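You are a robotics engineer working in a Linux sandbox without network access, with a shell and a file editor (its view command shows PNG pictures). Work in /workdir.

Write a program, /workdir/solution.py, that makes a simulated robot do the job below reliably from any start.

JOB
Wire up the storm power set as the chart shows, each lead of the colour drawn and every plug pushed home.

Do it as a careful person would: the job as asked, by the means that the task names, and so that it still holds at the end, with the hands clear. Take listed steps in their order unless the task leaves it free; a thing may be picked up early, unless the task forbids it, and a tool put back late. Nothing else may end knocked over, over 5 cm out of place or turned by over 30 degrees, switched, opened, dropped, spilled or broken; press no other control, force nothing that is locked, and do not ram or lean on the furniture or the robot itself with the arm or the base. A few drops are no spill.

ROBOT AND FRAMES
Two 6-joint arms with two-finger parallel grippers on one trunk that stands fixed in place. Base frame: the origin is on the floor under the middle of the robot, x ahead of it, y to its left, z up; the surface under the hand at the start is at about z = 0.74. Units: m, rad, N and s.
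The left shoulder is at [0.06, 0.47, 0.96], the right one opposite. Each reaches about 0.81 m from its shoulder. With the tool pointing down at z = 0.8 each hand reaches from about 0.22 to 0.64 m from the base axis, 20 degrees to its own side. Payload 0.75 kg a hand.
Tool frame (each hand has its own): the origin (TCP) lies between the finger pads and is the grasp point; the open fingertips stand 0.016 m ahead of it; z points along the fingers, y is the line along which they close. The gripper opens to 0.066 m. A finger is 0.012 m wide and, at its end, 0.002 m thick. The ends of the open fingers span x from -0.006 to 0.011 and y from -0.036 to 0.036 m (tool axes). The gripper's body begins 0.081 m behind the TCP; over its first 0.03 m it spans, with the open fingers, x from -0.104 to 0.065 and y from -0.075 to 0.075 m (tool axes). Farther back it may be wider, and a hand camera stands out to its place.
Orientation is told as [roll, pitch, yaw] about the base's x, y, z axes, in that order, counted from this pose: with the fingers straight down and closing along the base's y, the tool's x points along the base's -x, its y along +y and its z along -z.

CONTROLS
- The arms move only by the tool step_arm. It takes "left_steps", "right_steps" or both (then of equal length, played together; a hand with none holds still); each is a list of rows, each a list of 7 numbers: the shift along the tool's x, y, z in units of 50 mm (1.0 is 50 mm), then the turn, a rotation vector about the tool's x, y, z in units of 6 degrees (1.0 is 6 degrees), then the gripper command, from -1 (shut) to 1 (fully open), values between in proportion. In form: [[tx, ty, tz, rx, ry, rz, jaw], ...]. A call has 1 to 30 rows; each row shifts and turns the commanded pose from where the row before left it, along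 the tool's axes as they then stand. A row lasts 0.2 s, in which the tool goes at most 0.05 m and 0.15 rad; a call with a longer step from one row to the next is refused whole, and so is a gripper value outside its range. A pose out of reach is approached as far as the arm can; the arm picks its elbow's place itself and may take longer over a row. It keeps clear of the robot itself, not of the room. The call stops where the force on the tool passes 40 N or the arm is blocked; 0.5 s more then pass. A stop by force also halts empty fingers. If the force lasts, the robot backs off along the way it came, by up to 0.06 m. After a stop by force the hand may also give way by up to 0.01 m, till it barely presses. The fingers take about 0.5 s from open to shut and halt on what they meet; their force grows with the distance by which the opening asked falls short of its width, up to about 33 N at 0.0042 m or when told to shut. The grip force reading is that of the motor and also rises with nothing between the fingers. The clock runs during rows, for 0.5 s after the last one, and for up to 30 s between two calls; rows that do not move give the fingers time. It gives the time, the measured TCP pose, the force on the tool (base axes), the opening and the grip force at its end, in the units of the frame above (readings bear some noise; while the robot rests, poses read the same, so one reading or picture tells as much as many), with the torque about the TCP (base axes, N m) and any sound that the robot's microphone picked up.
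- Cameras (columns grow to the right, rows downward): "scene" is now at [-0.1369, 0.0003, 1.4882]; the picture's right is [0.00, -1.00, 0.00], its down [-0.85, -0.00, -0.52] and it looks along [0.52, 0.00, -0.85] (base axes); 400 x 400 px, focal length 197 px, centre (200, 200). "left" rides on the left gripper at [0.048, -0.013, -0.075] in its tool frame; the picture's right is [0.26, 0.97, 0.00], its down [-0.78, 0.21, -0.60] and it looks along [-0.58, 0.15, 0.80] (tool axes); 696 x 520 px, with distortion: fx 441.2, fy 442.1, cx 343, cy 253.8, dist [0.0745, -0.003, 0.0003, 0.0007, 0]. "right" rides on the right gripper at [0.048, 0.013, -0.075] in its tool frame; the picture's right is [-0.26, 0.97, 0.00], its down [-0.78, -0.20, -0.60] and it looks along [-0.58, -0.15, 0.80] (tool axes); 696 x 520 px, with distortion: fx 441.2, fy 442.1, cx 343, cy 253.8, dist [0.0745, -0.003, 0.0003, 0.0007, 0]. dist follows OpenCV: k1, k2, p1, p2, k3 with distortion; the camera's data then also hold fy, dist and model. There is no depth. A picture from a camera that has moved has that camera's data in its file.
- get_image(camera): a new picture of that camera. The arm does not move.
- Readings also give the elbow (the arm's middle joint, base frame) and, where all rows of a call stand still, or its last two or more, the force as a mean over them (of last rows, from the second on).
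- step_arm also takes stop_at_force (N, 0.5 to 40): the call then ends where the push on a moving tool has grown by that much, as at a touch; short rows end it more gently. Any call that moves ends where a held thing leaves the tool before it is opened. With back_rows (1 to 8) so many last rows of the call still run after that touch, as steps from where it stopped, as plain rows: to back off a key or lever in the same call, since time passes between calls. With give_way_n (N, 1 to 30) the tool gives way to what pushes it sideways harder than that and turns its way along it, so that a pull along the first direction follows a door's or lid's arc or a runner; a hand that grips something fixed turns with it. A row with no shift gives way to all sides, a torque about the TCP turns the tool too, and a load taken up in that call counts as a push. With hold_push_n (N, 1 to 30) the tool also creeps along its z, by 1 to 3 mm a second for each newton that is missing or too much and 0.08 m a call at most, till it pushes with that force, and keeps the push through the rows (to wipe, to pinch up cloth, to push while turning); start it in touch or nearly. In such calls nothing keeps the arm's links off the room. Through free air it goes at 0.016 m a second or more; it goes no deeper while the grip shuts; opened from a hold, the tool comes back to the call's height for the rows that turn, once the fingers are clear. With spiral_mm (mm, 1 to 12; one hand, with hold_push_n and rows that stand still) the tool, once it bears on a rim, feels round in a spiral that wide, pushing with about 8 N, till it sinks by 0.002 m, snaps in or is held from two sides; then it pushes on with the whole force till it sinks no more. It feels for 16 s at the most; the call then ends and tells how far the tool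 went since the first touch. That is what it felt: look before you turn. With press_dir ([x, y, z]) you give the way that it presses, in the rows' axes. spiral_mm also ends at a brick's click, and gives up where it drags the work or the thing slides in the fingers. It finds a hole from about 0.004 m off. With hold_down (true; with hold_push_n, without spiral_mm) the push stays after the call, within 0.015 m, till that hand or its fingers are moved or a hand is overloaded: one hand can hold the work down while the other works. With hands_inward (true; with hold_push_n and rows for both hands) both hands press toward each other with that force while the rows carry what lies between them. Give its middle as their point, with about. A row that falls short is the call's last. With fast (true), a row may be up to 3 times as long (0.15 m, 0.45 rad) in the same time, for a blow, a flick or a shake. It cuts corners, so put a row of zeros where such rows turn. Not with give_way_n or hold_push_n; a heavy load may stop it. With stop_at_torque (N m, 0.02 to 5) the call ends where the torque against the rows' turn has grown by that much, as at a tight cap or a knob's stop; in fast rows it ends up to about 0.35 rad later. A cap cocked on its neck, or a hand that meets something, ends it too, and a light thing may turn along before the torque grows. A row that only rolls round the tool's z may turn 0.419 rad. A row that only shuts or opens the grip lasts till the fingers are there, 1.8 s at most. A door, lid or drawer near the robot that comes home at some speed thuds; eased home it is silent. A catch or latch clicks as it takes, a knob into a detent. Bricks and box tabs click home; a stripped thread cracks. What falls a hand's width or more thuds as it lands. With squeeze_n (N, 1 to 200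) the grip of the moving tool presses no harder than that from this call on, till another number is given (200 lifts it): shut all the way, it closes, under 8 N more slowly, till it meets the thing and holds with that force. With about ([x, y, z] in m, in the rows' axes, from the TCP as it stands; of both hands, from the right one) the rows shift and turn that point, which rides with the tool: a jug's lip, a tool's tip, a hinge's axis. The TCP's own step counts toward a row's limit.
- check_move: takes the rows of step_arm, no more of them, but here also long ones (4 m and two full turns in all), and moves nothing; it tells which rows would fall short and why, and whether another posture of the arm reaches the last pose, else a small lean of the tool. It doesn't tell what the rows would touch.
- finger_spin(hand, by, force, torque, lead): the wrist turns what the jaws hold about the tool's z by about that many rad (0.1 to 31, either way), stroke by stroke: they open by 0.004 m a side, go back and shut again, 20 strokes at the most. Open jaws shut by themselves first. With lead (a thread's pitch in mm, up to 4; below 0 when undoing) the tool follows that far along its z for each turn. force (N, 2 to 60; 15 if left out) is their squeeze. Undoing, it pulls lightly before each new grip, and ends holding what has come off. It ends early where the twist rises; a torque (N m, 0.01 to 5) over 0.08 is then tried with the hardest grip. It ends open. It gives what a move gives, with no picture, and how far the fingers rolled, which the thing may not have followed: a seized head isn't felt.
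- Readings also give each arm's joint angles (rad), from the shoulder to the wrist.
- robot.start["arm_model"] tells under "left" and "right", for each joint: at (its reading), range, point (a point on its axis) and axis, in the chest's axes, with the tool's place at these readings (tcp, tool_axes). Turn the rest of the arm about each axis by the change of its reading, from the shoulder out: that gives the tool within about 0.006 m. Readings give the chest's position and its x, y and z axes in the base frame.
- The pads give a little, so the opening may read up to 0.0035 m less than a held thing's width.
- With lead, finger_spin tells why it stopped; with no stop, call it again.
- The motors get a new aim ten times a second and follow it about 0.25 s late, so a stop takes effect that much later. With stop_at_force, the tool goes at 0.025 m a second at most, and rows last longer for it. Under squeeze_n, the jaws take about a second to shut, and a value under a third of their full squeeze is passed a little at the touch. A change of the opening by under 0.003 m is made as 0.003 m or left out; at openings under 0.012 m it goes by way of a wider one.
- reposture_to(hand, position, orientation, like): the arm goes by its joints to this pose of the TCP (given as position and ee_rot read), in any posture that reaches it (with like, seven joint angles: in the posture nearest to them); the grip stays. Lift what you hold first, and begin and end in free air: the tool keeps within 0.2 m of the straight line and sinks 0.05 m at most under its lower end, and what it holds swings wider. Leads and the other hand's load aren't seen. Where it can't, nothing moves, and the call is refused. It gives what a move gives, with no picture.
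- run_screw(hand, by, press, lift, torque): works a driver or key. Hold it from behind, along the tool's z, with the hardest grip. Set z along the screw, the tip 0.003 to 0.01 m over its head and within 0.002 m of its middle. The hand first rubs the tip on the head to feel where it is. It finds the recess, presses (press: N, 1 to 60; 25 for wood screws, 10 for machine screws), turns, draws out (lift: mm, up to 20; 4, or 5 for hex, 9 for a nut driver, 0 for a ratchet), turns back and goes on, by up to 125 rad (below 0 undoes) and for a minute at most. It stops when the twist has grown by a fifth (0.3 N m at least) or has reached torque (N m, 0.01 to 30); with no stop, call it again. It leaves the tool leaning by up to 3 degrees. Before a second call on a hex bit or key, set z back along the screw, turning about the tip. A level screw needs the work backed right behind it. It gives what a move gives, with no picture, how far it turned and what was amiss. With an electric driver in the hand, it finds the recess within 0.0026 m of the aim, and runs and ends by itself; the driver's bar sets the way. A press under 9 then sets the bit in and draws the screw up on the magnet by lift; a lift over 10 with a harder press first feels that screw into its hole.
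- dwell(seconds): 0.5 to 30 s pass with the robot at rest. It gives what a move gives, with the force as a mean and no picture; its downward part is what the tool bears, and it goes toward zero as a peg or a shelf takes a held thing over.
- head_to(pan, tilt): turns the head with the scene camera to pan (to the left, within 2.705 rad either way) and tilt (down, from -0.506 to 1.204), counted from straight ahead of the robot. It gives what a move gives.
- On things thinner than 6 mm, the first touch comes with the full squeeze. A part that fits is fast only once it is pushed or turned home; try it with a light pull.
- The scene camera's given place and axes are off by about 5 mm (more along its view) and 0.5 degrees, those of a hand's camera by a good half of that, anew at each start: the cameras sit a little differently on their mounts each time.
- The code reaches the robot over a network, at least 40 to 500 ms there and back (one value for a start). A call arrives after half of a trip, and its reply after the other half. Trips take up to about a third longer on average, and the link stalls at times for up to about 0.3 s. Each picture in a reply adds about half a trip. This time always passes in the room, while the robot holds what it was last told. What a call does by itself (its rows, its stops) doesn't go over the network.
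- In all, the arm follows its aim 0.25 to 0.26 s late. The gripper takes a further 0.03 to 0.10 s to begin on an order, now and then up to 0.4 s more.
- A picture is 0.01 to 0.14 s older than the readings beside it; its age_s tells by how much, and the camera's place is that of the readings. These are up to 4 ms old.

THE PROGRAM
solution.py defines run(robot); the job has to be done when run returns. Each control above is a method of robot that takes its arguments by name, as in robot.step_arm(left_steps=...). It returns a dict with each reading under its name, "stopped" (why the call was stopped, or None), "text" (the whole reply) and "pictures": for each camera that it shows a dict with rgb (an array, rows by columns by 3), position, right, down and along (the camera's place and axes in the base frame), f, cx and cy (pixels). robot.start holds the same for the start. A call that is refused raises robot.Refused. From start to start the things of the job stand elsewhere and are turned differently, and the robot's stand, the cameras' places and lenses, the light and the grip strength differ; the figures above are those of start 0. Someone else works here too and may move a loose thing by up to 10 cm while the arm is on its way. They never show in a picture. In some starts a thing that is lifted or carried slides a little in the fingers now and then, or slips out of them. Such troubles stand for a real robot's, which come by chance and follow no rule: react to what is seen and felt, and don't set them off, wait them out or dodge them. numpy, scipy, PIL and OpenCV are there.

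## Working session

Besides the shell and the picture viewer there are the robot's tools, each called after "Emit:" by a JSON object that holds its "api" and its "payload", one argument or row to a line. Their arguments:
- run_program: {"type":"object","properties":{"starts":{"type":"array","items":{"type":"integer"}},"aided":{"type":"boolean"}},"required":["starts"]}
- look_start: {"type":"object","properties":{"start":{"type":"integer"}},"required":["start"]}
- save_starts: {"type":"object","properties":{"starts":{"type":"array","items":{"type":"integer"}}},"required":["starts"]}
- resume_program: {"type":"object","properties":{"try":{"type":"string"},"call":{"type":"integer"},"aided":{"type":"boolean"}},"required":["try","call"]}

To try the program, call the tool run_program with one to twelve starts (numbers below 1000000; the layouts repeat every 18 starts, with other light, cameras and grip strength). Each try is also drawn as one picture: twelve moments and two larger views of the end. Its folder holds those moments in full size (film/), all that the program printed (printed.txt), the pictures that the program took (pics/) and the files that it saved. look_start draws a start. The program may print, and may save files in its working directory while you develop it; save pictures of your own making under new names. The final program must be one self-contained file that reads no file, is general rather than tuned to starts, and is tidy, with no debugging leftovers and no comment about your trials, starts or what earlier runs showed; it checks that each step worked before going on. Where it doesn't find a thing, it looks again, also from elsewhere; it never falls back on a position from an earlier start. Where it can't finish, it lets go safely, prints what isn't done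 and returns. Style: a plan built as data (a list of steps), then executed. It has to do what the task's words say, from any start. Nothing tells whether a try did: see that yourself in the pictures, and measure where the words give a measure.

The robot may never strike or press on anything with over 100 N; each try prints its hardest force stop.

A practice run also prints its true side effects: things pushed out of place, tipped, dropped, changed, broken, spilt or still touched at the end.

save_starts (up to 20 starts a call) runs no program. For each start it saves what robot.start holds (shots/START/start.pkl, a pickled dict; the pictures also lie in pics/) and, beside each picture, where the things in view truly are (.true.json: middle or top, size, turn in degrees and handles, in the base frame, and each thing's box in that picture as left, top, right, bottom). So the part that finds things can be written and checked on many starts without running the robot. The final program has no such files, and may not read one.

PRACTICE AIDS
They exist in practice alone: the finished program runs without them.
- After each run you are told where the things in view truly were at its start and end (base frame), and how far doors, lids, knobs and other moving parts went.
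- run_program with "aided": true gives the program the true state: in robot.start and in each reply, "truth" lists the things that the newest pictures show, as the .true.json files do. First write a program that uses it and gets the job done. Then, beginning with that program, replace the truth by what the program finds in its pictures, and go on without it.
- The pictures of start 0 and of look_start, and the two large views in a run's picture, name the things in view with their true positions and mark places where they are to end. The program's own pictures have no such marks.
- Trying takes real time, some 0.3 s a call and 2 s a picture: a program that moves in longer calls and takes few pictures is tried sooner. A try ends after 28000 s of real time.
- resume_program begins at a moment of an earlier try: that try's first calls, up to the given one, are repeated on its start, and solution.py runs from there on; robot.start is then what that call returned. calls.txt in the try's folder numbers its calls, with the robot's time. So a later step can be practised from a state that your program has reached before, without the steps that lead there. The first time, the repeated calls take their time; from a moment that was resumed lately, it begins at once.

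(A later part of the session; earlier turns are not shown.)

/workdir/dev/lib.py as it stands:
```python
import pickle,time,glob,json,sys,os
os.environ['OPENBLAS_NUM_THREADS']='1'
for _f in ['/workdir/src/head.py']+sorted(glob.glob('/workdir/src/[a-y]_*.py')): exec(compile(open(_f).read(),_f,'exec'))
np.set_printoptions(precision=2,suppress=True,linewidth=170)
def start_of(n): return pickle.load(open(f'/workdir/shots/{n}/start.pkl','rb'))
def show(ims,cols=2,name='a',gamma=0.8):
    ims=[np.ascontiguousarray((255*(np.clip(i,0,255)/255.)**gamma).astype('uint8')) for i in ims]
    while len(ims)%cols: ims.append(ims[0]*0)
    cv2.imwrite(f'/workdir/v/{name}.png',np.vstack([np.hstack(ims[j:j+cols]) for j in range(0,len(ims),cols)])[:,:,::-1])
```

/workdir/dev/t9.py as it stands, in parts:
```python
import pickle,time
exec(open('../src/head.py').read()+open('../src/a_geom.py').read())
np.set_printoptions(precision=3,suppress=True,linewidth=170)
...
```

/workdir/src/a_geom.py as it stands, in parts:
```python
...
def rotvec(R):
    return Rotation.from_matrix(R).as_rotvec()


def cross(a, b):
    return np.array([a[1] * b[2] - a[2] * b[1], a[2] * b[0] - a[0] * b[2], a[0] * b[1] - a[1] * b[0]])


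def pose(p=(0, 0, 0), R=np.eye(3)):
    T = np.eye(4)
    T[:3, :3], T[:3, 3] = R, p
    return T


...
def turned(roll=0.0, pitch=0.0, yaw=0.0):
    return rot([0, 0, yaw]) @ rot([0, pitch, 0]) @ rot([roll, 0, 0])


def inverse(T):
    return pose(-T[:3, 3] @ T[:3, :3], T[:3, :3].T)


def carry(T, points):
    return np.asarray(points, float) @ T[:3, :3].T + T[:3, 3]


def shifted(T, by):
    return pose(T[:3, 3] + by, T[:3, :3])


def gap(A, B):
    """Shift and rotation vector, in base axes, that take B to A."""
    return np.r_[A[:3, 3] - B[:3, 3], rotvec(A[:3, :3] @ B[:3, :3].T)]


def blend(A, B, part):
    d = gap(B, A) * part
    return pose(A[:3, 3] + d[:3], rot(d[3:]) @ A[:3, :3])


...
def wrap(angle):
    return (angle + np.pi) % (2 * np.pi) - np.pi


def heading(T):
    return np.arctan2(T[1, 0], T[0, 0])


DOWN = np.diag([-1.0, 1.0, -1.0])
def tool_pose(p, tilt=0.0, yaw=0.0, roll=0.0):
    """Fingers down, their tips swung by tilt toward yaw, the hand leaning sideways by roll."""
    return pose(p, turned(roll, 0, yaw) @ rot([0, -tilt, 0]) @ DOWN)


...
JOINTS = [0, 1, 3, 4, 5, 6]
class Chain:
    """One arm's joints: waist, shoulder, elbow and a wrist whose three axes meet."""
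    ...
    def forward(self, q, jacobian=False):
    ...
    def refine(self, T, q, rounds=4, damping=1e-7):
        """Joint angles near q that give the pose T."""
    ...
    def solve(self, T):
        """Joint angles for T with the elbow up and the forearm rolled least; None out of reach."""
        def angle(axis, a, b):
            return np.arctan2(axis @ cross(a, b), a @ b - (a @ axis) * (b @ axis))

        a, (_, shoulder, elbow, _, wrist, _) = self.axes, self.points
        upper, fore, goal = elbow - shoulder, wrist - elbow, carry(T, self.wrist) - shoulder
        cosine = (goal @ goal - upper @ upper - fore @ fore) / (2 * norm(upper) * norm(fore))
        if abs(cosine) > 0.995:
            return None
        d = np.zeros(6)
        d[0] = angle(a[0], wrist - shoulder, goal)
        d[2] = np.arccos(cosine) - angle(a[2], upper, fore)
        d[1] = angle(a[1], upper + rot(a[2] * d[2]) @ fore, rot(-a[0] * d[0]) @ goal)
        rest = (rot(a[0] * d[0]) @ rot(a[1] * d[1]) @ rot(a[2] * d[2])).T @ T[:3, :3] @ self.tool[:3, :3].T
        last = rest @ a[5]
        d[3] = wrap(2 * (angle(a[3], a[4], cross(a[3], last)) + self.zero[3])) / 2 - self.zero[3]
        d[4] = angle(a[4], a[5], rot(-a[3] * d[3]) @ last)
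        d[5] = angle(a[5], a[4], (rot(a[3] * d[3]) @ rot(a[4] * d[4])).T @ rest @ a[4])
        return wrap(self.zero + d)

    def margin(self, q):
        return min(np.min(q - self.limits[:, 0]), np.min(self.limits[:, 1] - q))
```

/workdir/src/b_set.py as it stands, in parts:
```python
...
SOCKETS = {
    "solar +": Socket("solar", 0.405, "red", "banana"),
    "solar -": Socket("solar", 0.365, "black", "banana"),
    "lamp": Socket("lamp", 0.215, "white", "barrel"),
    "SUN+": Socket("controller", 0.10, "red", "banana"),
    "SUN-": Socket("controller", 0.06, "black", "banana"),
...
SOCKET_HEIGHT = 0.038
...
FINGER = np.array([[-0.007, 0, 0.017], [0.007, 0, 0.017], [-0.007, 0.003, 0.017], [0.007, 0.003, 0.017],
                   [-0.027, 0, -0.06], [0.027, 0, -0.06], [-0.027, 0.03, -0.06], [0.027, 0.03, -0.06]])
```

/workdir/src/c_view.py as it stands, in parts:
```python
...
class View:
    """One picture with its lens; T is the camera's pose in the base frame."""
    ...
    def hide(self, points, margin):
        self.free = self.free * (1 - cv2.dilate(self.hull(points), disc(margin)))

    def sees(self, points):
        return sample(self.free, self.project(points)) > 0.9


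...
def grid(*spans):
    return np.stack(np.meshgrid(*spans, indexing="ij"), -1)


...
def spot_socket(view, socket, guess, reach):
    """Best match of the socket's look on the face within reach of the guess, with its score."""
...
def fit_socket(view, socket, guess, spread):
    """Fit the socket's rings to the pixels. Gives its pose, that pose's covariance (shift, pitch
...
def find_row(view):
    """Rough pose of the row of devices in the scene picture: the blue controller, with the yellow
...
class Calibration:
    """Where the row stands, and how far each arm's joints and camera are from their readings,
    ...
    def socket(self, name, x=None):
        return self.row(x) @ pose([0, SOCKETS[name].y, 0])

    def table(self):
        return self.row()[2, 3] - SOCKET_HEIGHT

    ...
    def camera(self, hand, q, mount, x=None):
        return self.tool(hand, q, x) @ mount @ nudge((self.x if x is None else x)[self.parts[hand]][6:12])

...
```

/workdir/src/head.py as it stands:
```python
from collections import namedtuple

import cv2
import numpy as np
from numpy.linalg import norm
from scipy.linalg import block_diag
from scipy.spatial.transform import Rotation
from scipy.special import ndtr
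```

View /workdir/v/a.png

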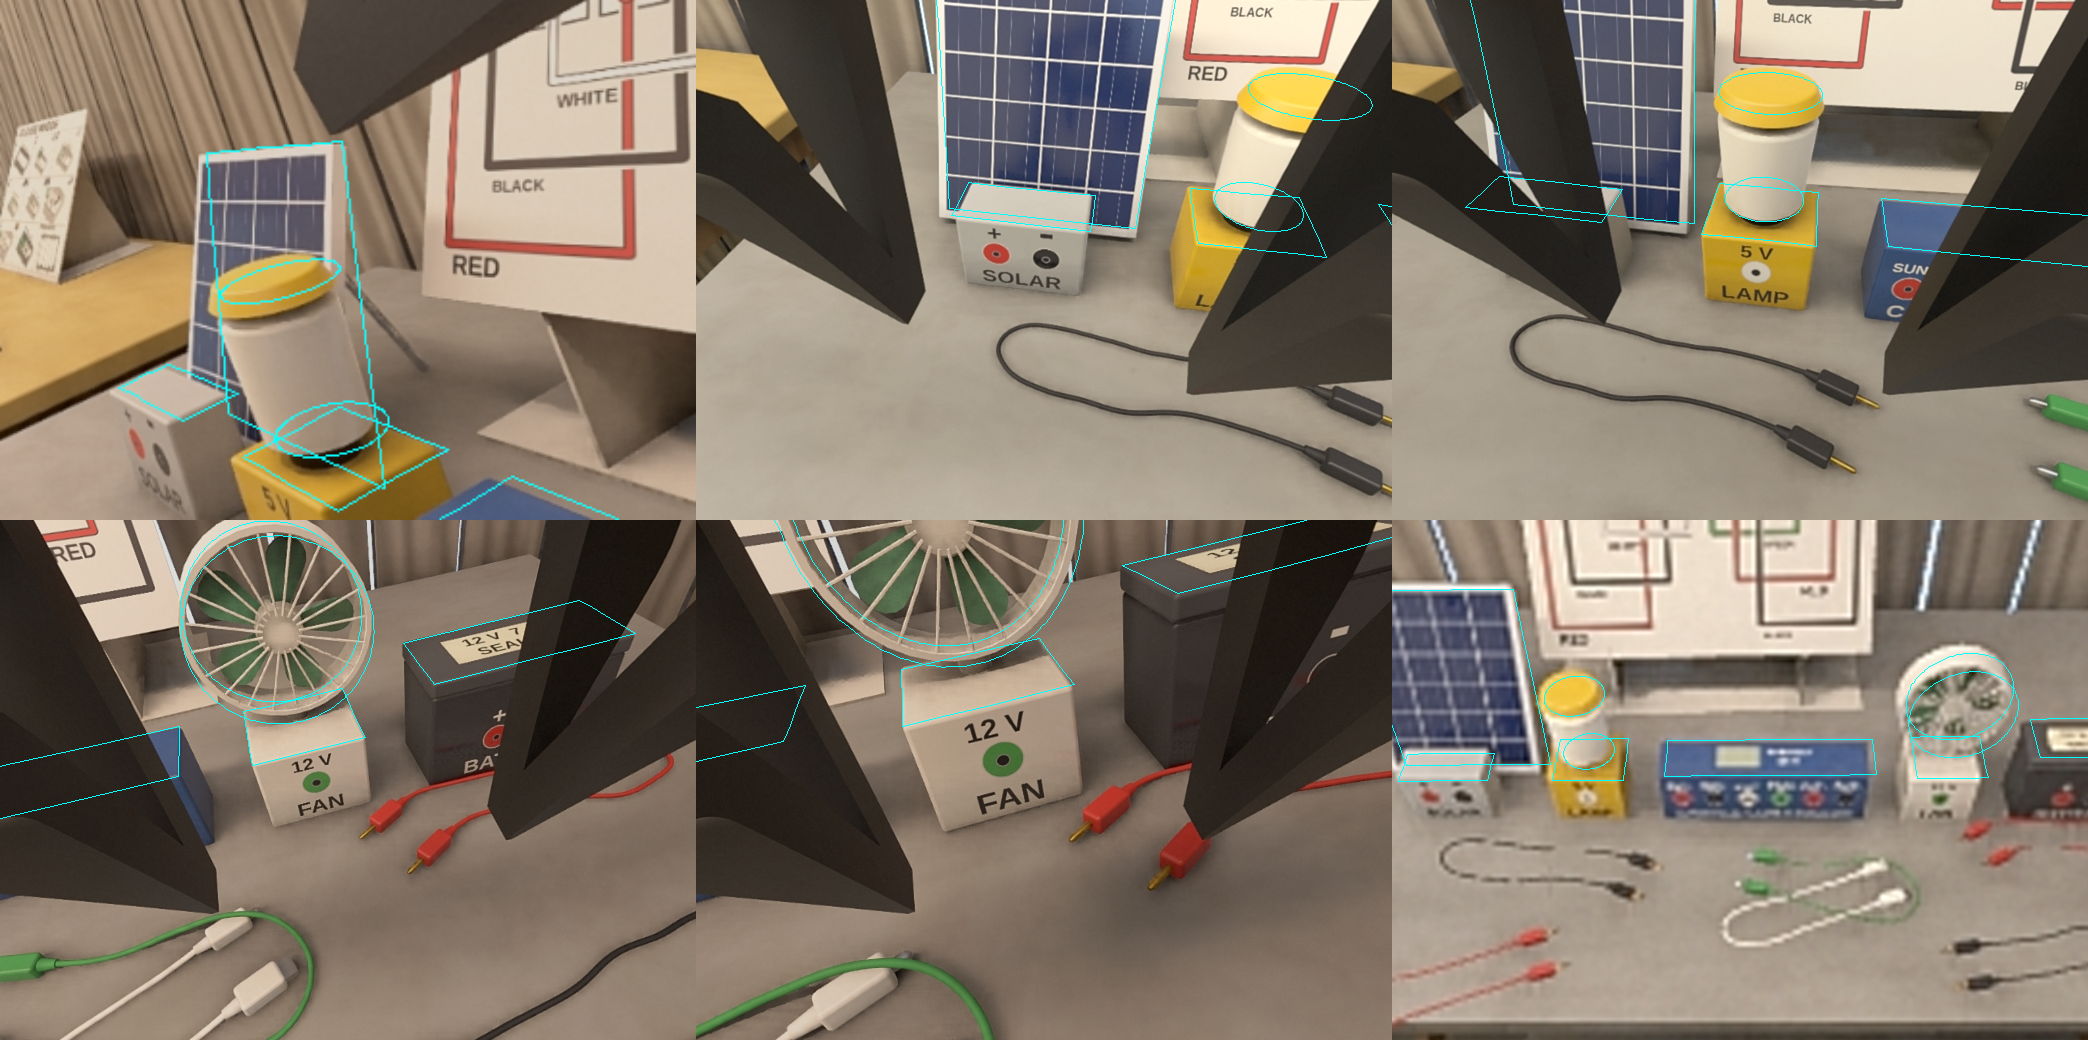

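```bash
cd /workdir/src; python3 - <<'E'
s=open('a_geom.py').read()
s=s.replace("d[3] = wrap(2 * (angle(a[3], a[4], cross(a[3], last)) + self.zero[3])) / 2 - self.zero[3]","d[3] = angle(a[3], a[5], last)")
s=s.replace("with the elbow up and the forearm rolled least;","with the elbow up and the wrist bent down;")
open('a_geom.py','w').write(s)
s=open('b_set.py').read()
s+='''# Boxes round the devices: x from, to, y from, to, top (row axes).
DEVICES = np.array([
    [0, 0.045, 0.333, 0.437, 0.034], [0.085, 0.25, 0.28, 0.49, 0.19],
    [0, 0.07, 0.173, 0.257, 0.033], [0.002, 0.07, 0.195, 0.235, 0.13], [0.012, 0.06, 0.181, 0.249, 0.13],
    [0, 0.06, -0.124, 0.124, 0.039], [0.15, 0.35, -0.27, 0.27, 0.36],
    [0, 0.07, -0.257, -0.173, 0.033], [0.016, 0.06, -0.277, -0.153, 0.145], [0.016, 0.06, -0.26, -0.17, 0.17],
    [-0.001, 0.065, -0.462, -0.309, 0.064]])

# Boxes round the gripper's rail, wrist, cameras and camera arm: from, to along the tool's x, y, z.
HAND_BOXES = [
    [-0.03, 0.03, -0.075, 0.075, -0.105, -0.078], [-0.035, 0.035, -0.035, 0.035, -0.23, -0.105],
    [0.03, 0.065, -0.03, 0.03, -0.1, -0.072], [-0.104, -0.06, -0.025, 0.025, -0.14, -0.099],
    [-0.115, -0.104, -0.025, 0.025, -0.143, -0.12], [-0.06, -0.035, -0.025, 0.025, -0.135, -0.105]]


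'''
s=s.replace("[0.027, 0.03, -0.06]])\n\n\n","[0.027, 0.03, -0.06]])\n\n")
open('b_set.py','w').write(s)
E
cat > e_hand.py <<'E'
# ---------------------------------------------------------------- moving an arm

class Trouble(Exception):
    """A step didn't work as meant."""


class Hand:
    """One arm, moved along paths of joint angles. Friction and sag leave each joint short of its
    aim by an amount that depends on the way it last went; that is learnt and added in advance."""

    FULL = 0.066

    def __init__(self, robot, name):
        self.robot, self.name, self.side = robot, name, 1 if name == "left" else -1
        self.chain = Chain(robot.start, name)
        self.lag = 1e-3 * np.array([[-3.5, -38, -14, -5.5, -4, -6], [3.7, -2, 3, 5, 6, 6]])
        self.rising = np.ones(6, int)
        self.opening, self.adrift = self.FULL, True
        self.take(robot.start)
        self.aim = self.q.copy()

    def take(self, reply):
        self.reply = reply
        read = pose(reply[self.name + "_position"], turned(*reply[self.name + "_ee_rot"]) @ DOWN)
        self.q = self.chain.refine(read, np.array(reply[self.name + "_joint angles"])[JOINTS], 1, 1e-3)
        self.width = reply[self.name + "_grip_width"]
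        self.force = np.array(reply.get(self.name + "_mean force", reply[self.name + "_contact_force"]))

    def anchor(self, q):
        """Go to q by an absolute command, so that the aim is known exactly again."""
        T = self.chain.forward(q)
        angles = Rotation.from_matrix(T[:3, :3] @ DOWN).as_euler("xyz")
        try:
            self.take(self.robot.reposture_to(hand=self.name, position=T[:3, 3].tolist(),
                                              orientation=angles.tolist(), like=np.insert(q, 2, 0).tolist()))
        except self.robot.Refused:
            return
        self.adrift = bool(self.reply["stopped"]) or np.abs(self.q - q).max() > 0.1
        self.aim = self.q.copy() if self.adrift else q.copy()

    def play(self, aims, pace=1.0, rest=1, **options):
        """Send the aims as rows, then rest for some rows. Raises Trouble where the arm is stopped."""
        rows, now, jaw = [], self.chain.forward(self.aim), 2 * self.opening / self.FULL - 1
        for aim in aims:
            arc = [self.chain.forward(q) for q in np.linspace(self.aim, aim, 5)]
            span = 4 * np.max([[norm(d[:3]) / 0.044, norm(d[3:]) / 0.13] for d in map(gap, arc[1:], arc)])
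            count = int(max(span, np.abs(aim - self.aim).max() / 0.14) / pace) + 1
            for q in np.linspace(self.aim, aim, count + 1)[1:]:
                then = self.chain.forward(q)
                step, now = inverse(now) @ then, then
                rows.append([*(step[:3, 3] / 0.05).tolist(), *np.degrees(rotvec(step[:3, :3]) / 6).tolist(), jaw])
            self.aim = np.array(aim)
        rows += [[0, 0, 0, 0, 0, 0, jaw]] * rest
        for first in range(0, len(rows), 30):
            self.take(self.robot.step_arm(**{self.name + "_steps": rows[first:first + 30]}, **options))
            short = any("out of reach" in key for key in self.reply)
            if self.reply["stopped"] or short:
                self.aim, self.adrift = self.q.copy(), True
                raise Trouble(f"the {self.name} arm stopped: {self.reply['stopped'] or 'out of reach'}")

    def aims(self, path):
        """The aims that make the joints follow the path."""
        aims, last = [], self.q
        for q in path:
            rising = np.where(abs(q - last) > 0.0008, q > last, self.rising).astype(int)
            if np.any(rising != self.rising):
                aims.append(last + self.lag[rising, range(6)])
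            self.rising, last = rising, q
            aims.append(q + self.lag[rising, range(6)])
        return aims

    def follow(self, path, pace=1.0, rest=1, free=True):
        """Move through the joint angles of the path; in free air, learn from where the arm rests."""
        before = path[-2] if len(path) > 1 else self.q
        self.play(self.aims(path), pace, rest)
        note("follow", hand=self.name, path=path, q=self.q, aim=self.aim, before=before, lag=self.lag.copy())  #D
        if free:
            went = (self.q - before) * (2 * self.rising - 1) > 0.002
            news = np.where(went, path[-1] - self.q, 0).clip(-0.02, 0.02)
            self.lag += 0.4 * news
            self.lag[self.rising, range(6)] += 0.6 * news

    def grip(self, opening):
        self.opening = opening
        self.play([], rest=2)


E
cat > f_cell.py <<'E'
# ---------------------------------------------------------------- the work place

def skin(box):
    """Points over the surface of a box."""
    spans = [np.linspace(a, b, int((b - a) / 0.014) + 2) for a, b in np.reshape(box, (3, 2))]
    points = grid(*spans).reshape(-1, 3)
    return points[np.any((points == box[0::2]) | (points == box[1::2]), axis=1)]


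HAND_SKIN = np.vstack([skin(np.array(box)) for box in HAND_BOXES])
FINGER_SKIN = np.linspace(FINGER[:4], FINGER[4:], 7).reshape(-1, 3)


def fingers(points, width):
    return [(points + [0, width / 2, 0]) * [1, side, 1] for side in (-1, 1)]


class Cell:
    """The two arms before the row of devices: looking, keeping clear and getting about."""

    def __init__(self, robot):
        self.robot = robot
        self.hands = {name: Hand(robot, name) for name in ("left", "right")}
        self.cal = None

    def tool(self, hand):
        return self.cal.tool(hand.name, hand.q)

    def joints(self, hand, T):
        """Joint readings for the tool pose T, if it lies well within the arm's range."""
        q = self.cal.joints(hand.name, T)
        return q if q is not None and hand.chain.margin(q) > 0.08 and q[4] > 0.12 and q[2] > 0.3 else None

    def clearance(self, T, width):
        """Least distance of the gripper from the devices, and of its body from the table."""
        points = carry(inverse(self.cal.row()) @ T, np.vstack([HAND_SKIN] + fingers(FINGER_SKIN, width)))
        x, y, z = points.T[:, :, None]
        out = [np.maximum(DEVICES[:, 0] - x, x - DEVICES[:, 1]), np.maximum(DEVICES[:, 2] - y, y - DEVICES[:, 3]),
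               z - DEVICES[:, 4]]
        apart = norm(np.maximum(out, 0), axis=0) + np.minimum(np.max(out, 0), 0)
        return min(apart.min(), z[:len(HAND_SKIN)].min() + SOCKET_HEIGHT)

    def line(self, hand, goal, q=None):
        """Joint path along which the tool goes straight to the goal."""
        q = hand.q if q is None else q
        start, path = self.cal.tool(hand.name, q), []
        way = gap(goal, start)
        for part in np.linspace(0, 1, int(max(norm(way[:3]) / 0.025, norm(way[3:]) / 0.1)) + 2)[1:]:
            q = self.joints(hand, blend(start, goal, part))
            path += [] if q is None else [q]
        if q is None:
            raise Trouble(f"out of the {hand.name} arm's reach")
        return path

    def travel(self, hand, goal):
        """Take the tool to a pose in free air, by a way that keeps clear of devices and table."""
        end = self.joints(hand, goal)
        if end is None:
            raise Trouble(f"out of the {hand.name} arm's reach")
        start, width = self.tool(hand), max(hand.width, hand.opening)
        room = min(0.03, self.clearance(start, width) - 0.002, self.clearance(goal, width) - 0.002)
        floor = min(start[2, 3], goal[2, 3], self.cal.table() + 0.06) - 0.004
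        back, best = -self.cal.row()[:3, 0], None
        for away, up in ((0, 0), (0.03, 0.02), (0.06, 0.03), (0, 0.07), (0.1, 0.05), (0.06, 0.12), (0.14, 0.12)):
            for ends in ([start], [goal], [start, goal]) if up else ([],):
                stops = [self.joints(hand, shifted(T, away * back + [0, 0, up])) for T in ends]
                path = [q for q in stops if q is not None] + [end]
                poses = [self.cal.tool(hand.name, q) for a, b in zip([hand.q] + path, path)
                         for q in np.linspace(a, b, int(np.abs(b - a).max() / 0.12) + 4)]
                spare = min(min(self.clearance(T, width) - room, T[2, 3] - floor) for T in poses)
                if spare >= 0:
                    return hand.follow(path)
                if best is None or spare > best[0]:
                    best = spare, path
        if best[0] + max(room, 0.004) < 0:
            raise Trouble(f"no clear way for the {hand.name} arm")
        hand.follow(best[1])

    @staticmethod
    def rest_pose(hand):
        return tool_pose([0.27, 0.53 * hand.side, 0.99], yaw=0.2 * hand.side)

    def park(self, hand):
        if norm(self.tool(hand)[:3, 3] - self.rest_pose(hand)[:3, 3]) > 0.04:
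            self.travel(hand, self.rest_pose(hand))
        if hand.adrift:
            hand.anchor(hand.chain.solve(self.rest_pose(hand)))

    def use(self, name):
        """The named hand, with the other one out of its way."""
        self.park(self.hands["right" if name == "left" else "left"])
        return self.hands[name]

    def look(self, hand):
        """A picture from the hand's camera, placed by the calibration, with the fingers masked."""
        view = View(self.robot.get_image(camera=hand.name)["pictures"][hand.name])
        view.hand, view.q, view.width = hand.name, hand.q, hand.width
        view.mount = inverse(hand.chain.forward(hand.q)) @ view.read
        self.place(view)
        for finger in fingers(FINGER, hand.width):
            view.hide(carry(view.tool, finger), 3)
        note("look", view=view, x=self.cal.x.copy(), row=self.cal.first_row)  #D
        return view

    def place(self, view):
        view.tool = self.cal.tool(view.hand, view.q)
        view.T = self.cal.camera(view.hand, view.q, view.mount)

    def sight_sockets(self, view, names, reach):
        """Measure those of the named sockets that the view shows, and calibrate on them."""
        found = {}
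        for name in names:
            guess = self.cal.socket(name)
            if norm(guess[:3, 3] - view.T[:3, 3]) > 0.36 or not view.sees(guess[:3, 3]):
                continue
            guess, score = spot_socket(view, SOCKETS[name], guess, reach)
            if score > 0.7 and view.sees(carry(guess, grid([0], [-0.01, 0.01], [-0.01, 0.01]))).all():
                fit = fit_socket(view, SOCKETS[name], guess, [0.02] * 3 + [0.1] * 2)
                if fit and fit[2] > 0.9:
                    found[name] = fit[:2]
        if found:
            self.cal.add(view, found)
            self.place(view)
        note("sockets", found=found, x=self.cal.x.copy())  #D
        return found

    def facing(self, hand, point, distance, dip, yaw=0.0, roll=0.0):
        """Tool pose from which the camera sees the point between the fingers, looking down by dip."""
        ray = np.array([-0.64, 0, 0.77])
        R = tool_pose([0, 0, 0], np.pi / 2 - dip - np.arcsin(0.64), yaw + heading(self.cal.row()), roll)[:3, :3]
        return pose(point - R @ (distance * ray + [0.048, 0, -0.075]), R)

    def find_devices(self):
        """Park both arms and find the row in the scene picture."""
        for hand in self.hands.values():
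            rest = hand.chain.solve(self.rest_pose(hand))
            hand.anchor(rest)
            if hand.adrift:
                hand.follow([rest])
        for pan, tilt in ((0, 0.95), (0, 0.75), (0.3, 0.9), (-0.3, 0.9)):
            self.robot.head_to(pan=pan, tilt=tilt)
            row = find_row(View(self.robot.get_image(camera="scene")["pictures"]["scene"]))
            if row is not None:
                self.cal = Calibration({name: hand.chain for name, hand in self.hands.items()}, row)
                return
        raise Trouble("the charge controller is not in sight")

    def calibrate(self, name):
        """Look at the sockets from several sides, beginning with the two that have no twin."""
        hand, known = self.use(name), False
        for y, distance, dip, yaw, roll in ((0, 0.26, 0.6, -0.3, 0), (0, 0.19, 0.75, -0.7, 0),
                                            (0.02, 0.2, 0.45, -0.1, -0.3), (0.215, 0.2, 0.55, 0.3, 0),
                                            (0.385, 0.2, 0.7, 0, 0.25), (0.1, 0.18, 0.5, -0.9, 0)):
            point = carry(self.cal.row(), [0, y * hand.side, 0])
            goal = self.facing(hand, point, distance, dip, yaw * hand.side, roll * hand.side)
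            if self.joints(hand, goal) is None or self.clearance(goal, hand.width) < (0.025 if known else 0.06):
                continue
            self.travel(hand, goal)
            view = self.look(hand)
            known = known or bool(self.sight_sockets(view, ["LAMP", "FAN"], 0.06))
            if known:
                self.sight_sockets(view, SOCKETS, 0.025)
        if not known:
            raise Trouble(f"the {name} camera doesn't find the controller's sockets")


E
cat > ../dev/tap.py <<'E'
import pickle as _pk, time as _tm
_N=[0]
def _put(o):
    with open('tap.pkl','ab') as f: _pk.dump(o,f)
def note(tag,**k):
    if 'view' in k: k['view']={a:b for a,b in vars(k['view']).items() if a not in('rgb','free')}
    _put(dict(tag=tag,n=_N[0],**k))
def say(*a):
    with open('log.txt','a') as f: print('[%d]'%_N[0],*a,file=f)
np.set_printoptions(precision=2,suppress=True,linewidth=200)
class Tap:
    def __init__(s,r):
        s.r=r; s.start=r.start; s.Refused=r.Refused; s.truth=r.start.get('truth'); note('start',reply={k:v for k,v in r.start.items() if k!='pictures'})
    def __getattr__(s,m):
        def f(**k):
            try: r=getattr(s.r,m)(**k)
            except s.Refused as e: say('REFUSED',m,e); raise
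            _N[0]+=1; s.truth=r.get('truth',s.truth)
            note('call',m=m,k=k,reply={a:b for a,b in r.items() if a!='pictures'},cpu=_tm.process_time()); return r
        return f
E
cat > ../dev/build.sh <<'E'
#!/bin/bash
# build.sh [experiment file]: development build; build.sh final: tidy build
cd /workdir
if [ "$1" = final ]; then cat src/head.py src/[a-z]_*.py | grep -v '#D$' > solution.py
elif [ -n "$1" ]; then cat src/head.py dev/tap.py src/[a-y]_*.py $1 > solution.py
else cat src/head.py dev/tap.py src/[a-z]_*.py > solution.py; fi
python3 -m py_compile solution.py && wc -l solution.py
E
chmod +x ../dev/build.sh; cat > ../dev/e1.py <<'E'
def run(robot):
    robot=Tap(robot); c=Cell(robot); c.find_devices()
    for name in c.hands:
        c.calibrate(name); hand=c.hands[name]
        for y in (-0.06,0.11,0.28,0.45):
            for dx,z in ((-0.27,0.19),(-0.22,0.19),(-0.17,0.17)):
                T=c.cal.row()@tool_pose([dx,y*hand.side,z-SOCKET_HEIGHT],-0.05)
                if c.joints(hand,T) is not None: break
            else: say('no survey pose',name,y); continue
            c.travel(hand,T); note('survey'); v=c.look(hand); c.sight_sockets(v,SOCKETS,0.015)
    c.park(hand); robot.get_image(camera='scene'); say(c.cal.row()[:3,3],heading(c.cal.row()),c.cal.x*1e3,len(c.cal.sightings))
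E
../dev/build.sh dev/e1.py; cd ../dev; cat > t13.py <<'E'
from lib import *
class R: start=start_of(0)
c=Cell(R)
for p in ([.545,.02,.778],[.5,-.15,.778],[.56,-.1,.778]):
  c.cal=Calibration({n:h.chain for n,h in c.hands.items()},pose(p))
  for hand in c.hands.values():
    print(p,hand.name,hand.chain.solve(c.rest_pose(hand)))
    for y, distance, dip, yaw, roll in ((0, 0.26, 0.6, -0.3, 0), (0, 0.19, 0.75, -0.7, 0),(0.02, 0.2, 0.45, -0.1, -0.3), (0.215, 0.2, 0.55, 0.3, 0),(0.385, 0.2, 0.7, 0, 0.25), (0.1, 0.18, 0.5, -0.9, 0)):
        g=c.facing(hand,carry(c.cal.row(),[0,y*hand.side,0]),distance,dip,yaw*hand.side,roll*hand.side); t=time.time()
        if hand.name=='left' or p[0]==.5: print('  ',g[:3,3],c.joints(hand,g),round(c.clearance(g,.066),3),round(time.time()-t,4))
E
python3 t13.py
```

```text
710 solution.py
[0.545, 0.02, 0.778] left [-0.28 -0.44  2.24 -0.    1.35 -0.08]
   [0.4  0.06 0.87] [ 0.93  0.57  1.41 -0.2   0.94  0.73] 0.125 0.0024
   [0.48 0.07 0.84] [ 0.76  0.85  0.98 -0.01  1.19  0.06] 0.033 0.0017
   [0.44 0.06 0.82] [ 0.85  0.62  1.6  -0.21  0.42  0.98] 0.087 0.0018
   [0.45 0.21 0.83] [ 0.71  0.49  1.73 -0.39  0.79  1.27] 0.056 0.0017
   [0.45 0.39 0.84] [ 0.35  0.32  1.95 -0.41  0.82  0.6 ] 0.08 0.0016
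   [0.49 0.19 0.81] [ 0.53  0.56  1.67  0.25  0.57 -0.56] -0.003 0.0017
[0.545, 0.02, 0.778] right [-0.28 -0.44  2.24 -0.    1.35 -0.08]
[0.5, -0.15, 0.778] left [-0.28 -0.44  2.24 -0.    1.35 -0.08]
   [ 0.36 -0.11  0.87] None 0.125 0.0011
   [ 0.44 -0.1   0.84] None 0.033 0.0011
   [ 0.4  -0.11  0.82] [ 1.11  1.03  0.8  -0.27  0.86  1.2 ] 0.087 0.0016
   [0.4  0.04 0.83] [ 1.01  0.79  1.16 -0.35  1.13  1.45] 0.056 0.0015
   [0.41 0.22 0.84] [ 0.76  0.46  1.72 -0.35  1.03  0.93] 0.08 0.0013
   [0.45 0.02 0.81] [ 0.86  0.78  1.25  0.02  0.74 -0.06] -0.003 0.0012
[0.5, -0.15, 0.778] right [-0.28 -0.44  2.24 -0.    1.35 -0.08]
   [ 0.36 -0.19  0.87] [ 0.81  0.21  2.02 -0.21  0.69  0.66] 0.125 0.0009
   [ 0.44 -0.2   0.84] [ 0.61  0.46  1.69  0.01  0.86 -0.1 ] 0.033 0.0011
   [ 0.4  -0.19  0.82] [ 0.7   0.33  2.15 -0.06  0.15  0.71] 0.081 0.0013
   [ 0.4  -0.34  0.83] [ 0.5   0.21  2.2  -0.46  0.54  1.17] 0.042 0.0013
   [ 0.41 -0.52  0.84] [-0.    0.15  2.22 -0.43  0.63  0.31] 0.051 0.0013
   [ 0.45 -0.32  0.81] [ 0.27  0.34  2.08  0.5   0.46 -1.05] 0.011 0.0008
[0.56, -0.1, 0.778] left [-0.28 -0.44  2.24 -0.    1.35 -0.08]
   [ 0.42 -0.06  0.87] [ 1.03  1.12  0.39 -0.18  1.43  0.74] 0.125 0.0007
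   [ 0.5  -0.05  0.84] None 0.033 0.0006
   [ 0.46 -0.06  0.82] [ 0.97  0.96  0.93 -0.21  0.77  1.05] 0.087 0.0008
   [0.46 0.09 0.83] [ 0.87  0.78  1.19 -0.34  1.07  1.32] 0.056 0.0007
   [0.47 0.27 0.84] [ 0.59  0.5   1.65 -0.36  1.01  0.76] 0.08 0.0008
   [0.51 0.07 0.81] [ 0.71  0.8   1.2   0.1   0.77 -0.25] -0.003 0.0008
[0.56, -0.1, 0.778] right [-0.28 -0.44  2.24 -0.    1.35 -0.08]
```

```bash
cd /workdir/src; python3 - <<'E'
s=open('f_cell.py').read()
a=s.index("    def calibrate(self")
s=s[:a]+'''    def viewpoint(self, hand, y, distance, dip, yaw=0.0, roll=0.0, room=0.025):
        """A reachable pose like the one wished for, to look at the place y on the socket line."""
        point = carry(self.cal.row(), [0, y, 0])
        ahead = point - hand.chain.points[1]
        wish, easy = np.array([distance, dip, yaw, roll]), [distance + 0.04, 0.5, np.arctan2(ahead[1], ahead[0]), 0]
        for part in (0, 0.35, 0.7, 1):
            goal = self.facing(hand, point, *(wish + part * (easy - wish)))
            if self.joints(hand, goal) is not None and self.clearance(goal, hand.FULL) > room:
                return goal
        return None

    def calibrate(self, name):
        """Look at the sockets from several sides, beginning with those that have no twin."""
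        hand, known = self.use(name), False
        for y, distance, dip, yaw, roll in ((0.02, 0.26, 0.6, -0.3, 0), (0.215, 0.22, 0.55, 0.3, 0),
                                            (0.385, 0.19, 0.7, 0, 0.25), (0.06, 0.2, 0.65, -0.8, 0),
                                            (0.02, 0.19, 0.5, -0.1, -0.3)):
            side = hand.side
            goal = self.viewpoint(hand, y * side, distance, dip, yaw * side, roll * side, 0.025 if known else 0.06)
            if goal is not None:
                self.travel(hand, goal)
                view = self.look(hand)
                known = known or bool(self.sight_sockets(view, ["lamp", "LAMP", "FAN", "fan"], 0.06))
                if known:
                    self.sight_sockets(view, SOCKETS, 0.025)
        if not known:
            raise Trouble(f"the {name} camera doesn't find the sockets")


'''
open('f_cell.py','w').write(s)
E
../dev/build.sh dev/e1.py
```

```text
720 solution.py
```

Emit:
{"api": "run_program", "payload": {
  "starts": [0,1,2,3,4,5,6,7,8],
  "aided": true
}}

```text
start 0: the program ran to its end; ended at 63 s after 41 calls; force stops 0; side effects: none; picture: runs/010_start0/film.png
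truly, at the start (base frame, m): red lead middle [0.294, 0.379, 0.742]; red plug middle [0.364, 0.257, 0.746], turned -160.0 degrees; red plug middle [0.319, 0.241, 0.746], turned -160.0 degrees; green lead middle [0.433, -0.106, 0.746]; green plug middle [0.434, 0.009, 0.746], turned -13.0 degrees; green plug middle [0.481, -0.002, 0.746], turned -13.0 degrees; black lead middle [0.476, 0.289, 0.742]; black plug middle [0.473, 0.145, 0.746], turned 159.0 degrees; black plug middle [0.428, 0.163, 0.746], turned 159.0 degrees; red lead middle [0.52, -0.404, 0.742]; red plug middle [0.479, -0.285, 0.746], turned 30.0 degrees; red plug middle [0.521, -0.26, 0.746], turned 30.0 degrees; white lead middle [0.4, -0.034, 0.742]; white plug middle [0.463, -0.133, 0.746], turned -159.0 degrees; white plug middle [0.418, -0.15, 0.746], turned -160.0 degrees; black lead middle [0.352, -0.366, 0.742]
truly, at the end (base frame, m): red lead middle [0.294, 0.379, 0.742]; red plug middle [0.364, 0.257, 0.746], turned -160.0 degrees; red plug middle [0.319, 0.241, 0.746], turned -160.0 degrees; green lead middle [0.433, -0.106, 0.746]; black lead middle [0.476, 0.289, 0.742]; red lead middle [0.52, -0.404, 0.742]; white lead middle [0.4, -0.034, 0.742]; white plug middle [0.418, -0.15, 0.746], turned -160.0 degrees; black lead middle [0.352, -0.366, 0.742]; black plug middle [0.303, -0.234, 0.746], turned 11.0 degrees

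start 1: the program ran to its end; ended at 75 s after 43 calls; force stops 0; side effects: none; picture: runs/010_start1/film.png
truly, at the start (base frame, m): red lead middle [0.257, 0.387, 0.742]; red plug middle [0.326, 0.264, 0.746], turned -161.0 degrees; red plug middle [0.28, 0.249, 0.746], turned -161.0 degrees; green lead middle [0.297, -0.097, 0.742]; green plug middle [0.336, 0.014, 0.746], turned -7.0 degrees; black lead middle [0.393, 0.376, 0.742]; black plug middle [0.419, 0.238, 0.746], turned -179.0 degrees; black plug middle [0.371, 0.237, 0.746], turned -179.0 degrees; red lead middle [0.398, -0.321, 0.742]; red plug middle [0.391, -0.182, 0.746], turned -7.0 degrees; red plug middle [0.438, -0.187, 0.746], turned -7.0 degrees; white lead middle [0.454, 0.128, 0.742]; white plug middle [0.444, 0.009, 0.746], turned 158.0 degrees; white plug middle [0.399, 0.027, 0.746], turned 158.0 degrees; black lead middle [0.239, -0.284, 0.742]; wiring chart middle [0.724, -0.111, 0.918], turned -75.0 degrees
truly, at the end (base frame, m): red lead middle [0.257, 0.387, 0.742]; red plug middle [0.326, 0.264, 0.746], turned -161.0 degrees; red plug middle [0.28, 0.249, 0.746], turned -161.0 degrees; green lead middle [0.297, -0.097, 0.742]; black lead middle [0.393, 0.376, 0.742]; red lead middle [0.398, -0.321, 0.742]; white lead middle [0.454, 0.128, 0.742]; black lead middle [0.239, -0.284, 0.742]

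start 2: the program ran to its end; ended at 74 s after 41 calls; force stops 0; side effects: none; picture: runs/010_start2/film.png
truly, at the start (base frame, m): red lead middle [0.328, 0.359, 0.743]; red plug middle [0.356, 0.221, 0.746], turned -176.0 degrees; red plug middle [0.307, 0.22, 0.746], turned -180.0 degrees; green lead middle [0.319, -0.009, 0.742]; green plug middle [0.331, 0.107, 0.746], turned -18.0 degrees; green plug middle [0.377, 0.093, 0.746], turned -18.0 degrees; black lead middle [0.37, 0.348, 0.743]; black plug middle [0.448, 0.243, 0.746], turned -166.0 degrees; black plug middle [0.414, 0.207, 0.746], turned -152.0 degrees; red lead middle [0.49, -0.242, 0.742]; red plug middle [0.441, -0.111, 0.746], turned 11.0 degrees; red plug middle [0.488, -0.102, 0.746], turned 11.0 degrees; white lead middle [0.511, 0.125, 0.742]; white plug middle [0.493, 0.006, 0.746], turned 142.0 degrees; white plug middle [0.455, 0.035, 0.746], turned 142.0 degrees; black lead middle [0.328, -0.282, 0.742]
truly, at the end (base frame, m): red lead middle [0.328, 0.359, 0.743]; green lead middle [0.319, -0.009, 0.742]; black lead middle [0.37, 0.348, 0.743]; red lead middle [0.49, -0.242, 0.742]; white lead middle [0.511, 0.125, 0.742]; black lead middle [0.328, -0.282, 0.742]

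start 3: the program ran to its end; ended at 65 s after 41 calls; force stops 0; side effects: none; picture: runs/010_start3/film.png
truly, at the start (base frame, m): red lead middle [0.242, 0.313, 0.742]; red plug middle [0.297, 0.185, 0.746], turned -167.0 degrees; red plug middle [0.25, 0.174, 0.746], turned -167.0 degrees; green lead middle [0.286, -0.044, 0.742]; black lead middle [0.331, 0.303, 0.742]; black plug middle [0.39, 0.175, 0.746], turned -165.0 degrees; black plug middle [0.343, 0.163, 0.746], turned -165.0 degrees; red lead middle [0.461, -0.455, 0.742]; red plug middle [0.46, -0.312, 0.746], turned 29.0 degrees; white lead middle [0.404, -0.037, 0.742]; white plug middle [0.449, -0.146, 0.746], turned -169.0 degrees; white plug middle [0.402, -0.154, 0.746], turned -169.0 degrees; black lead middle [0.328, -0.44, 0.742]; black plug middle [0.289, -0.306, 0.746], turned 6.0 degrees; black plug middle [0.337, -0.3, 0.746], turned 6.0 degrees; wiring chart middle [0.723, 0.01, 0.918], turned -97.0 degrees
truly, at the end (base frame, m): red lead middle [0.242, 0.313, 0.742]; red plug middle [0.297, 0.185, 0.746], turned -167.0 degrees; red plug middle [0.25, 0.174, 0.746], turned -167.0 degrees; green lead middle [0.286, -0.044, 0.742]; black lead middle [0.331, 0.303, 0.742]; red lead middle [0.461, -0.455, 0.742]; red plug middle [0.418, -0.335, 0.746], turned 29.0 degrees; red plug middle [0.46, -0.312, 0.746], turned 29.0 degrees; white lead middle [0.404, -0.037, 0.742]; black lead middle [0.328, -0.44, 0.742]; black plug middle [0.289, -0.306, 0.746], turned 6.0 degrees; black plug middle [0.337, -0.3, 0.746], turned 6.0 degrees

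start 4: the program ran to its end; ended at 63 s after 41 calls; force stops 0; side effects: none; picture: runs/010_start4/film.png
truly, at the start (base frame, m): red lead middle [0.31, 0.305, 0.742]; red plug middle [0.336, 0.167, 0.746], turned -179.0 degrees; red plug middle [0.288, 0.167, 0.746], turned -179.0 degrees; green lead middle [0.367, -0.073, 0.742]; green plug middle [0.334, 0.039, 0.746], turned 5.0 degrees; green plug middle [0.382, 0.043, 0.746], turned 5.0 degrees; black lead middle [0.485, 0.256, 0.742]; black plug middle [0.497, 0.116, 0.746], turned 175.0 degrees; black plug middle [0.449, 0.12, 0.746], turned 175.0 degrees; red lead middle [0.438, -0.387, 0.742]; red plug middle [0.405, -0.251, 0.746], turned 4.0 degrees; red plug middle [0.453, -0.248, 0.746], turned 4.0 degrees; white lead middle [0.429, -0.01, 0.742]; white plug middle [0.459, -0.121, 0.746], turned -173.0 degrees; white plug middle [0.411, -0.127, 0.746], turned -173.0 degrees; black lead middle [0.309, -0.407, 0.742]
truly, at the end (base frame, m): red lead middle [0.31, 0.305, 0.742]; red plug middle [0.288, 0.167, 0.746], turned -179.0 degrees; green lead middle [0.367, -0.073, 0.742]; black lead middle [0.485, 0.256, 0.742]; red lead middle [0.438, -0.387, 0.742]; white lead middle [0.429, -0.01, 0.742]; black lead middle [0.309, -0.407, 0.742]; black plug middle [0.303, -0.267, 0.746], turned -7.0 degrees

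start 5: the program ran to its end; ended at 69 s after 41 calls; force stops 0; side effects: none; picture: runs/010_start5/film.png
truly, at the start (base frame, m): red lead middle [0.241, 0.261, 0.742]; red plug middle [0.287, 0.128, 0.746], turned -171.0 degrees; red plug middle [0.239, 0.121, 0.746], turned -171.0 degrees; green lead middle [0.309, -0.08, 0.742]; green plug middle [0.274, 0.032, 0.746], turned 6.0 degrees; black lead middle [0.387, 0.335, 0.742]; black plug middle [0.457, 0.214, 0.746], turned -160.0 degrees; black plug middle [0.412, 0.197, 0.746], turned -160.0 degrees; red lead middle [0.451, -0.356, 0.743]; red plug middle [0.41, -0.227, 0.746], turned 13.0 degrees; red plug middle [0.457, -0.216, 0.746], turned 13.0 degrees; white lead middle [0.449, 0.095, 0.742]; white plug middle [0.43, -0.023, 0.746], turned 154.0 degrees; white plug middle [0.387, -0.002, 0.746], turned 154.0 degrees; black lead middle [0.4, -0.331, 0.742]; black plug middle [0.298, -0.234, 0.746], turned 36.0 degrees
truly, at the end (base frame, m): red lead middle [0.241, 0.261, 0.742]; red plug middle [0.287, 0.128, 0.746], turned -171.0 degrees; red plug middle [0.239, 0.121, 0.746], turned -171.0 degrees; green lead middle [0.309, -0.08, 0.742]; green plug middle [0.274, 0.032, 0.746], turned 6.0 degrees; green plug middle [0.321, 0.036, 0.746], turned 6.0 degrees; black lead middle [0.387, 0.335, 0.742]; red lead middle [0.451, -0.356, 0.743]; white lead middle [0.449, 0.095, 0.742]; white plug middle [0.387, -0.002, 0.746], turned 154.0 degrees; black lead middle [0.4, -0.331, 0.742]

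start 6: the program ran to its end; ended at 65 s after 41 calls; force stops 0; side effects: none; picture: runs/010_start6/film.png
truly, at the start (base frame, m): red lead middle [0.252, 0.21, 0.743]; red plug middle [0.294, 0.075, 0.747], turned -174.0 degrees; red plug middle [0.244, 0.072, 0.746], turned -172.0 degrees; green lead middle [0.303, -0.244, 0.758]; green plug middle [0.372, -0.155, 0.746], turned -3.0 degrees; black lead middle [0.306, 0.139, 0.742]; black plug middle [0.395, 0.03, 0.746], turned -150.0 degrees; black plug middle [0.353, 0.007, 0.746], turned -151.0 degrees; red lead middle [0.437, -0.495, 0.742]; red plug middle [0.408, -0.355, 0.746], turned 33.0 degrees; white lead middle [0.438, -0.145, 0.742]; black lead middle [0.267, -0.452, 0.742]; black plug middle [0.265, -0.312, 0.746], turned -9.0 degrees; wiring chart middle [0.771, -0.17, 0.918], turned -87.0 degrees
truly, at the end (base frame, m): red lead middle [0.252, 0.21, 0.743]; green lead middle [0.303, -0.244, 0.758]; green plug middle [0.324, -0.153, 0.746], turned -3.0 degrees; black lead middle [0.306, 0.139, 0.742]; red lead middle [0.437, -0.495, 0.742]; red plug middle [0.367, -0.381, 0.746], turned 33.0 degrees; red plug middle [0.408, -0.355, 0.746], turned 33.0 degrees; white lead middle [0.438, -0.145, 0.742]; white plug middle [0.382, -0.247, 0.746], turned 163.0 degrees; black lead middle [0.267, -0.452, 0.742]; black plug middle [0.312, -0.32, 0.746], turned -9.0 degrees

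start 7: the program ran to its end; ended at 84 s after 43 calls; force stops 0; side effects: none; picture: runs/010_start7/film.png
truly, at the start (base frame, m): red lead middle [0.351, 0.31, 0.742]; red plug middle [0.363, 0.17, 0.746], turned 175.0 degrees; red plug middle [0.315, 0.174, 0.746], turned 175.0 degrees; green lead middle [0.287, -0.149, 0.742]; green plug middle [0.303, -0.033, 0.746], turned -20.0 degrees; green plug middle [0.348, -0.05, 0.746], turned -20.0 degrees; black lead middle [0.479, 0.287, 0.742]; black plug middle [0.469, 0.147, 0.746], turned 166.0 degrees; black plug middle [0.422, 0.159, 0.746], turned 166.0 degrees; red lead middle [0.476, -0.31, 0.742]; red plug middle [0.436, -0.181, 0.746], turned 17.0 degrees; red plug middle [0.482, -0.167, 0.746], turned 17.0 degrees; white lead middle [0.509, 0.03, 0.742]; white plug middle [0.496, -0.09, 0.746], turned 149.0 degrees; white plug middle [0.455, -0.064, 0.746], turned 149.0 degrees; black lead middle [0.36, -0.38, 0.742]
truly, at the end (base frame, m): red lead middle [0.351, 0.31, 0.742]; red plug middle [0.315, 0.174, 0.746], turned 175.0 degrees; green lead middle [0.287, -0.149, 0.742]; green plug middle [0.303, -0.033, 0.746], turned -20.0 degrees; green plug middle [0.348, -0.05, 0.746], turned -20.0 degrees; black lead middle [0.479, 0.287, 0.742]; red lead middle [0.476, -0.31, 0.742]; white lead middle [0.509, 0.03, 0.742]; white plug middle [0.455, -0.064, 0.746], turned 149.0 degrees; black lead middle [0.36, -0.38, 0.742]; black plug middle [0.339, -0.241, 0.746], turned -1.0 degrees

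start 8: the program ran to its end; ended at 60 s after 41 calls; force stops 0; side effects: none; picture: runs/010_start8/film.png
truly, at the start (base frame, m): red lead middle [0.363, 0.342, 0.742]; red plug middle [0.322, 0.208, 0.746], turned 153.0 degrees; red plug middle [0.279, 0.229, 0.746], turned 153.0 degrees; green lead middle [0.316, 0.024, 0.742]; green plug middle [0.329, 0.141, 0.746], turned 5.0 degrees; black lead middle [0.446, 0.295, 0.742]; black plug middle [0.433, 0.155, 0.746], turned 157.0 degrees; black plug middle [0.388, 0.173, 0.746], turned 157.0 degrees; red lead middle [0.336, -0.36, 0.743]; red plug middle [0.397, -0.231, 0.746], turned -32.0 degrees; red plug middle [0.433, -0.263, 0.746], turned -31.0 degrees; white lead middle [0.407, 0.031, 0.742]; white plug middle [0.438, -0.082, 0.746], turned -176.0 degrees; white plug middle [0.39, -0.085, 0.746], turned -177.0 degrees; black lead middle [0.289, -0.42, 0.743]; black plug middle [0.281, -0.283, 0.746], turned -6.0 degrees
truly, at the end (base frame, m): red lead middle [0.363, 0.342, 0.742]; red plug middle [0.279, 0.229, 0.746], turned 153.0 degrees; green lead middle [0.316, 0.024, 0.742]; black lead middle [0.446, 0.295, 0.742]; red lead middle [0.336, -0.36, 0.743]; white lead middle [0.407, 0.031, 0.742]; black lead middle [0.289, -0.42, 0.743]
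```

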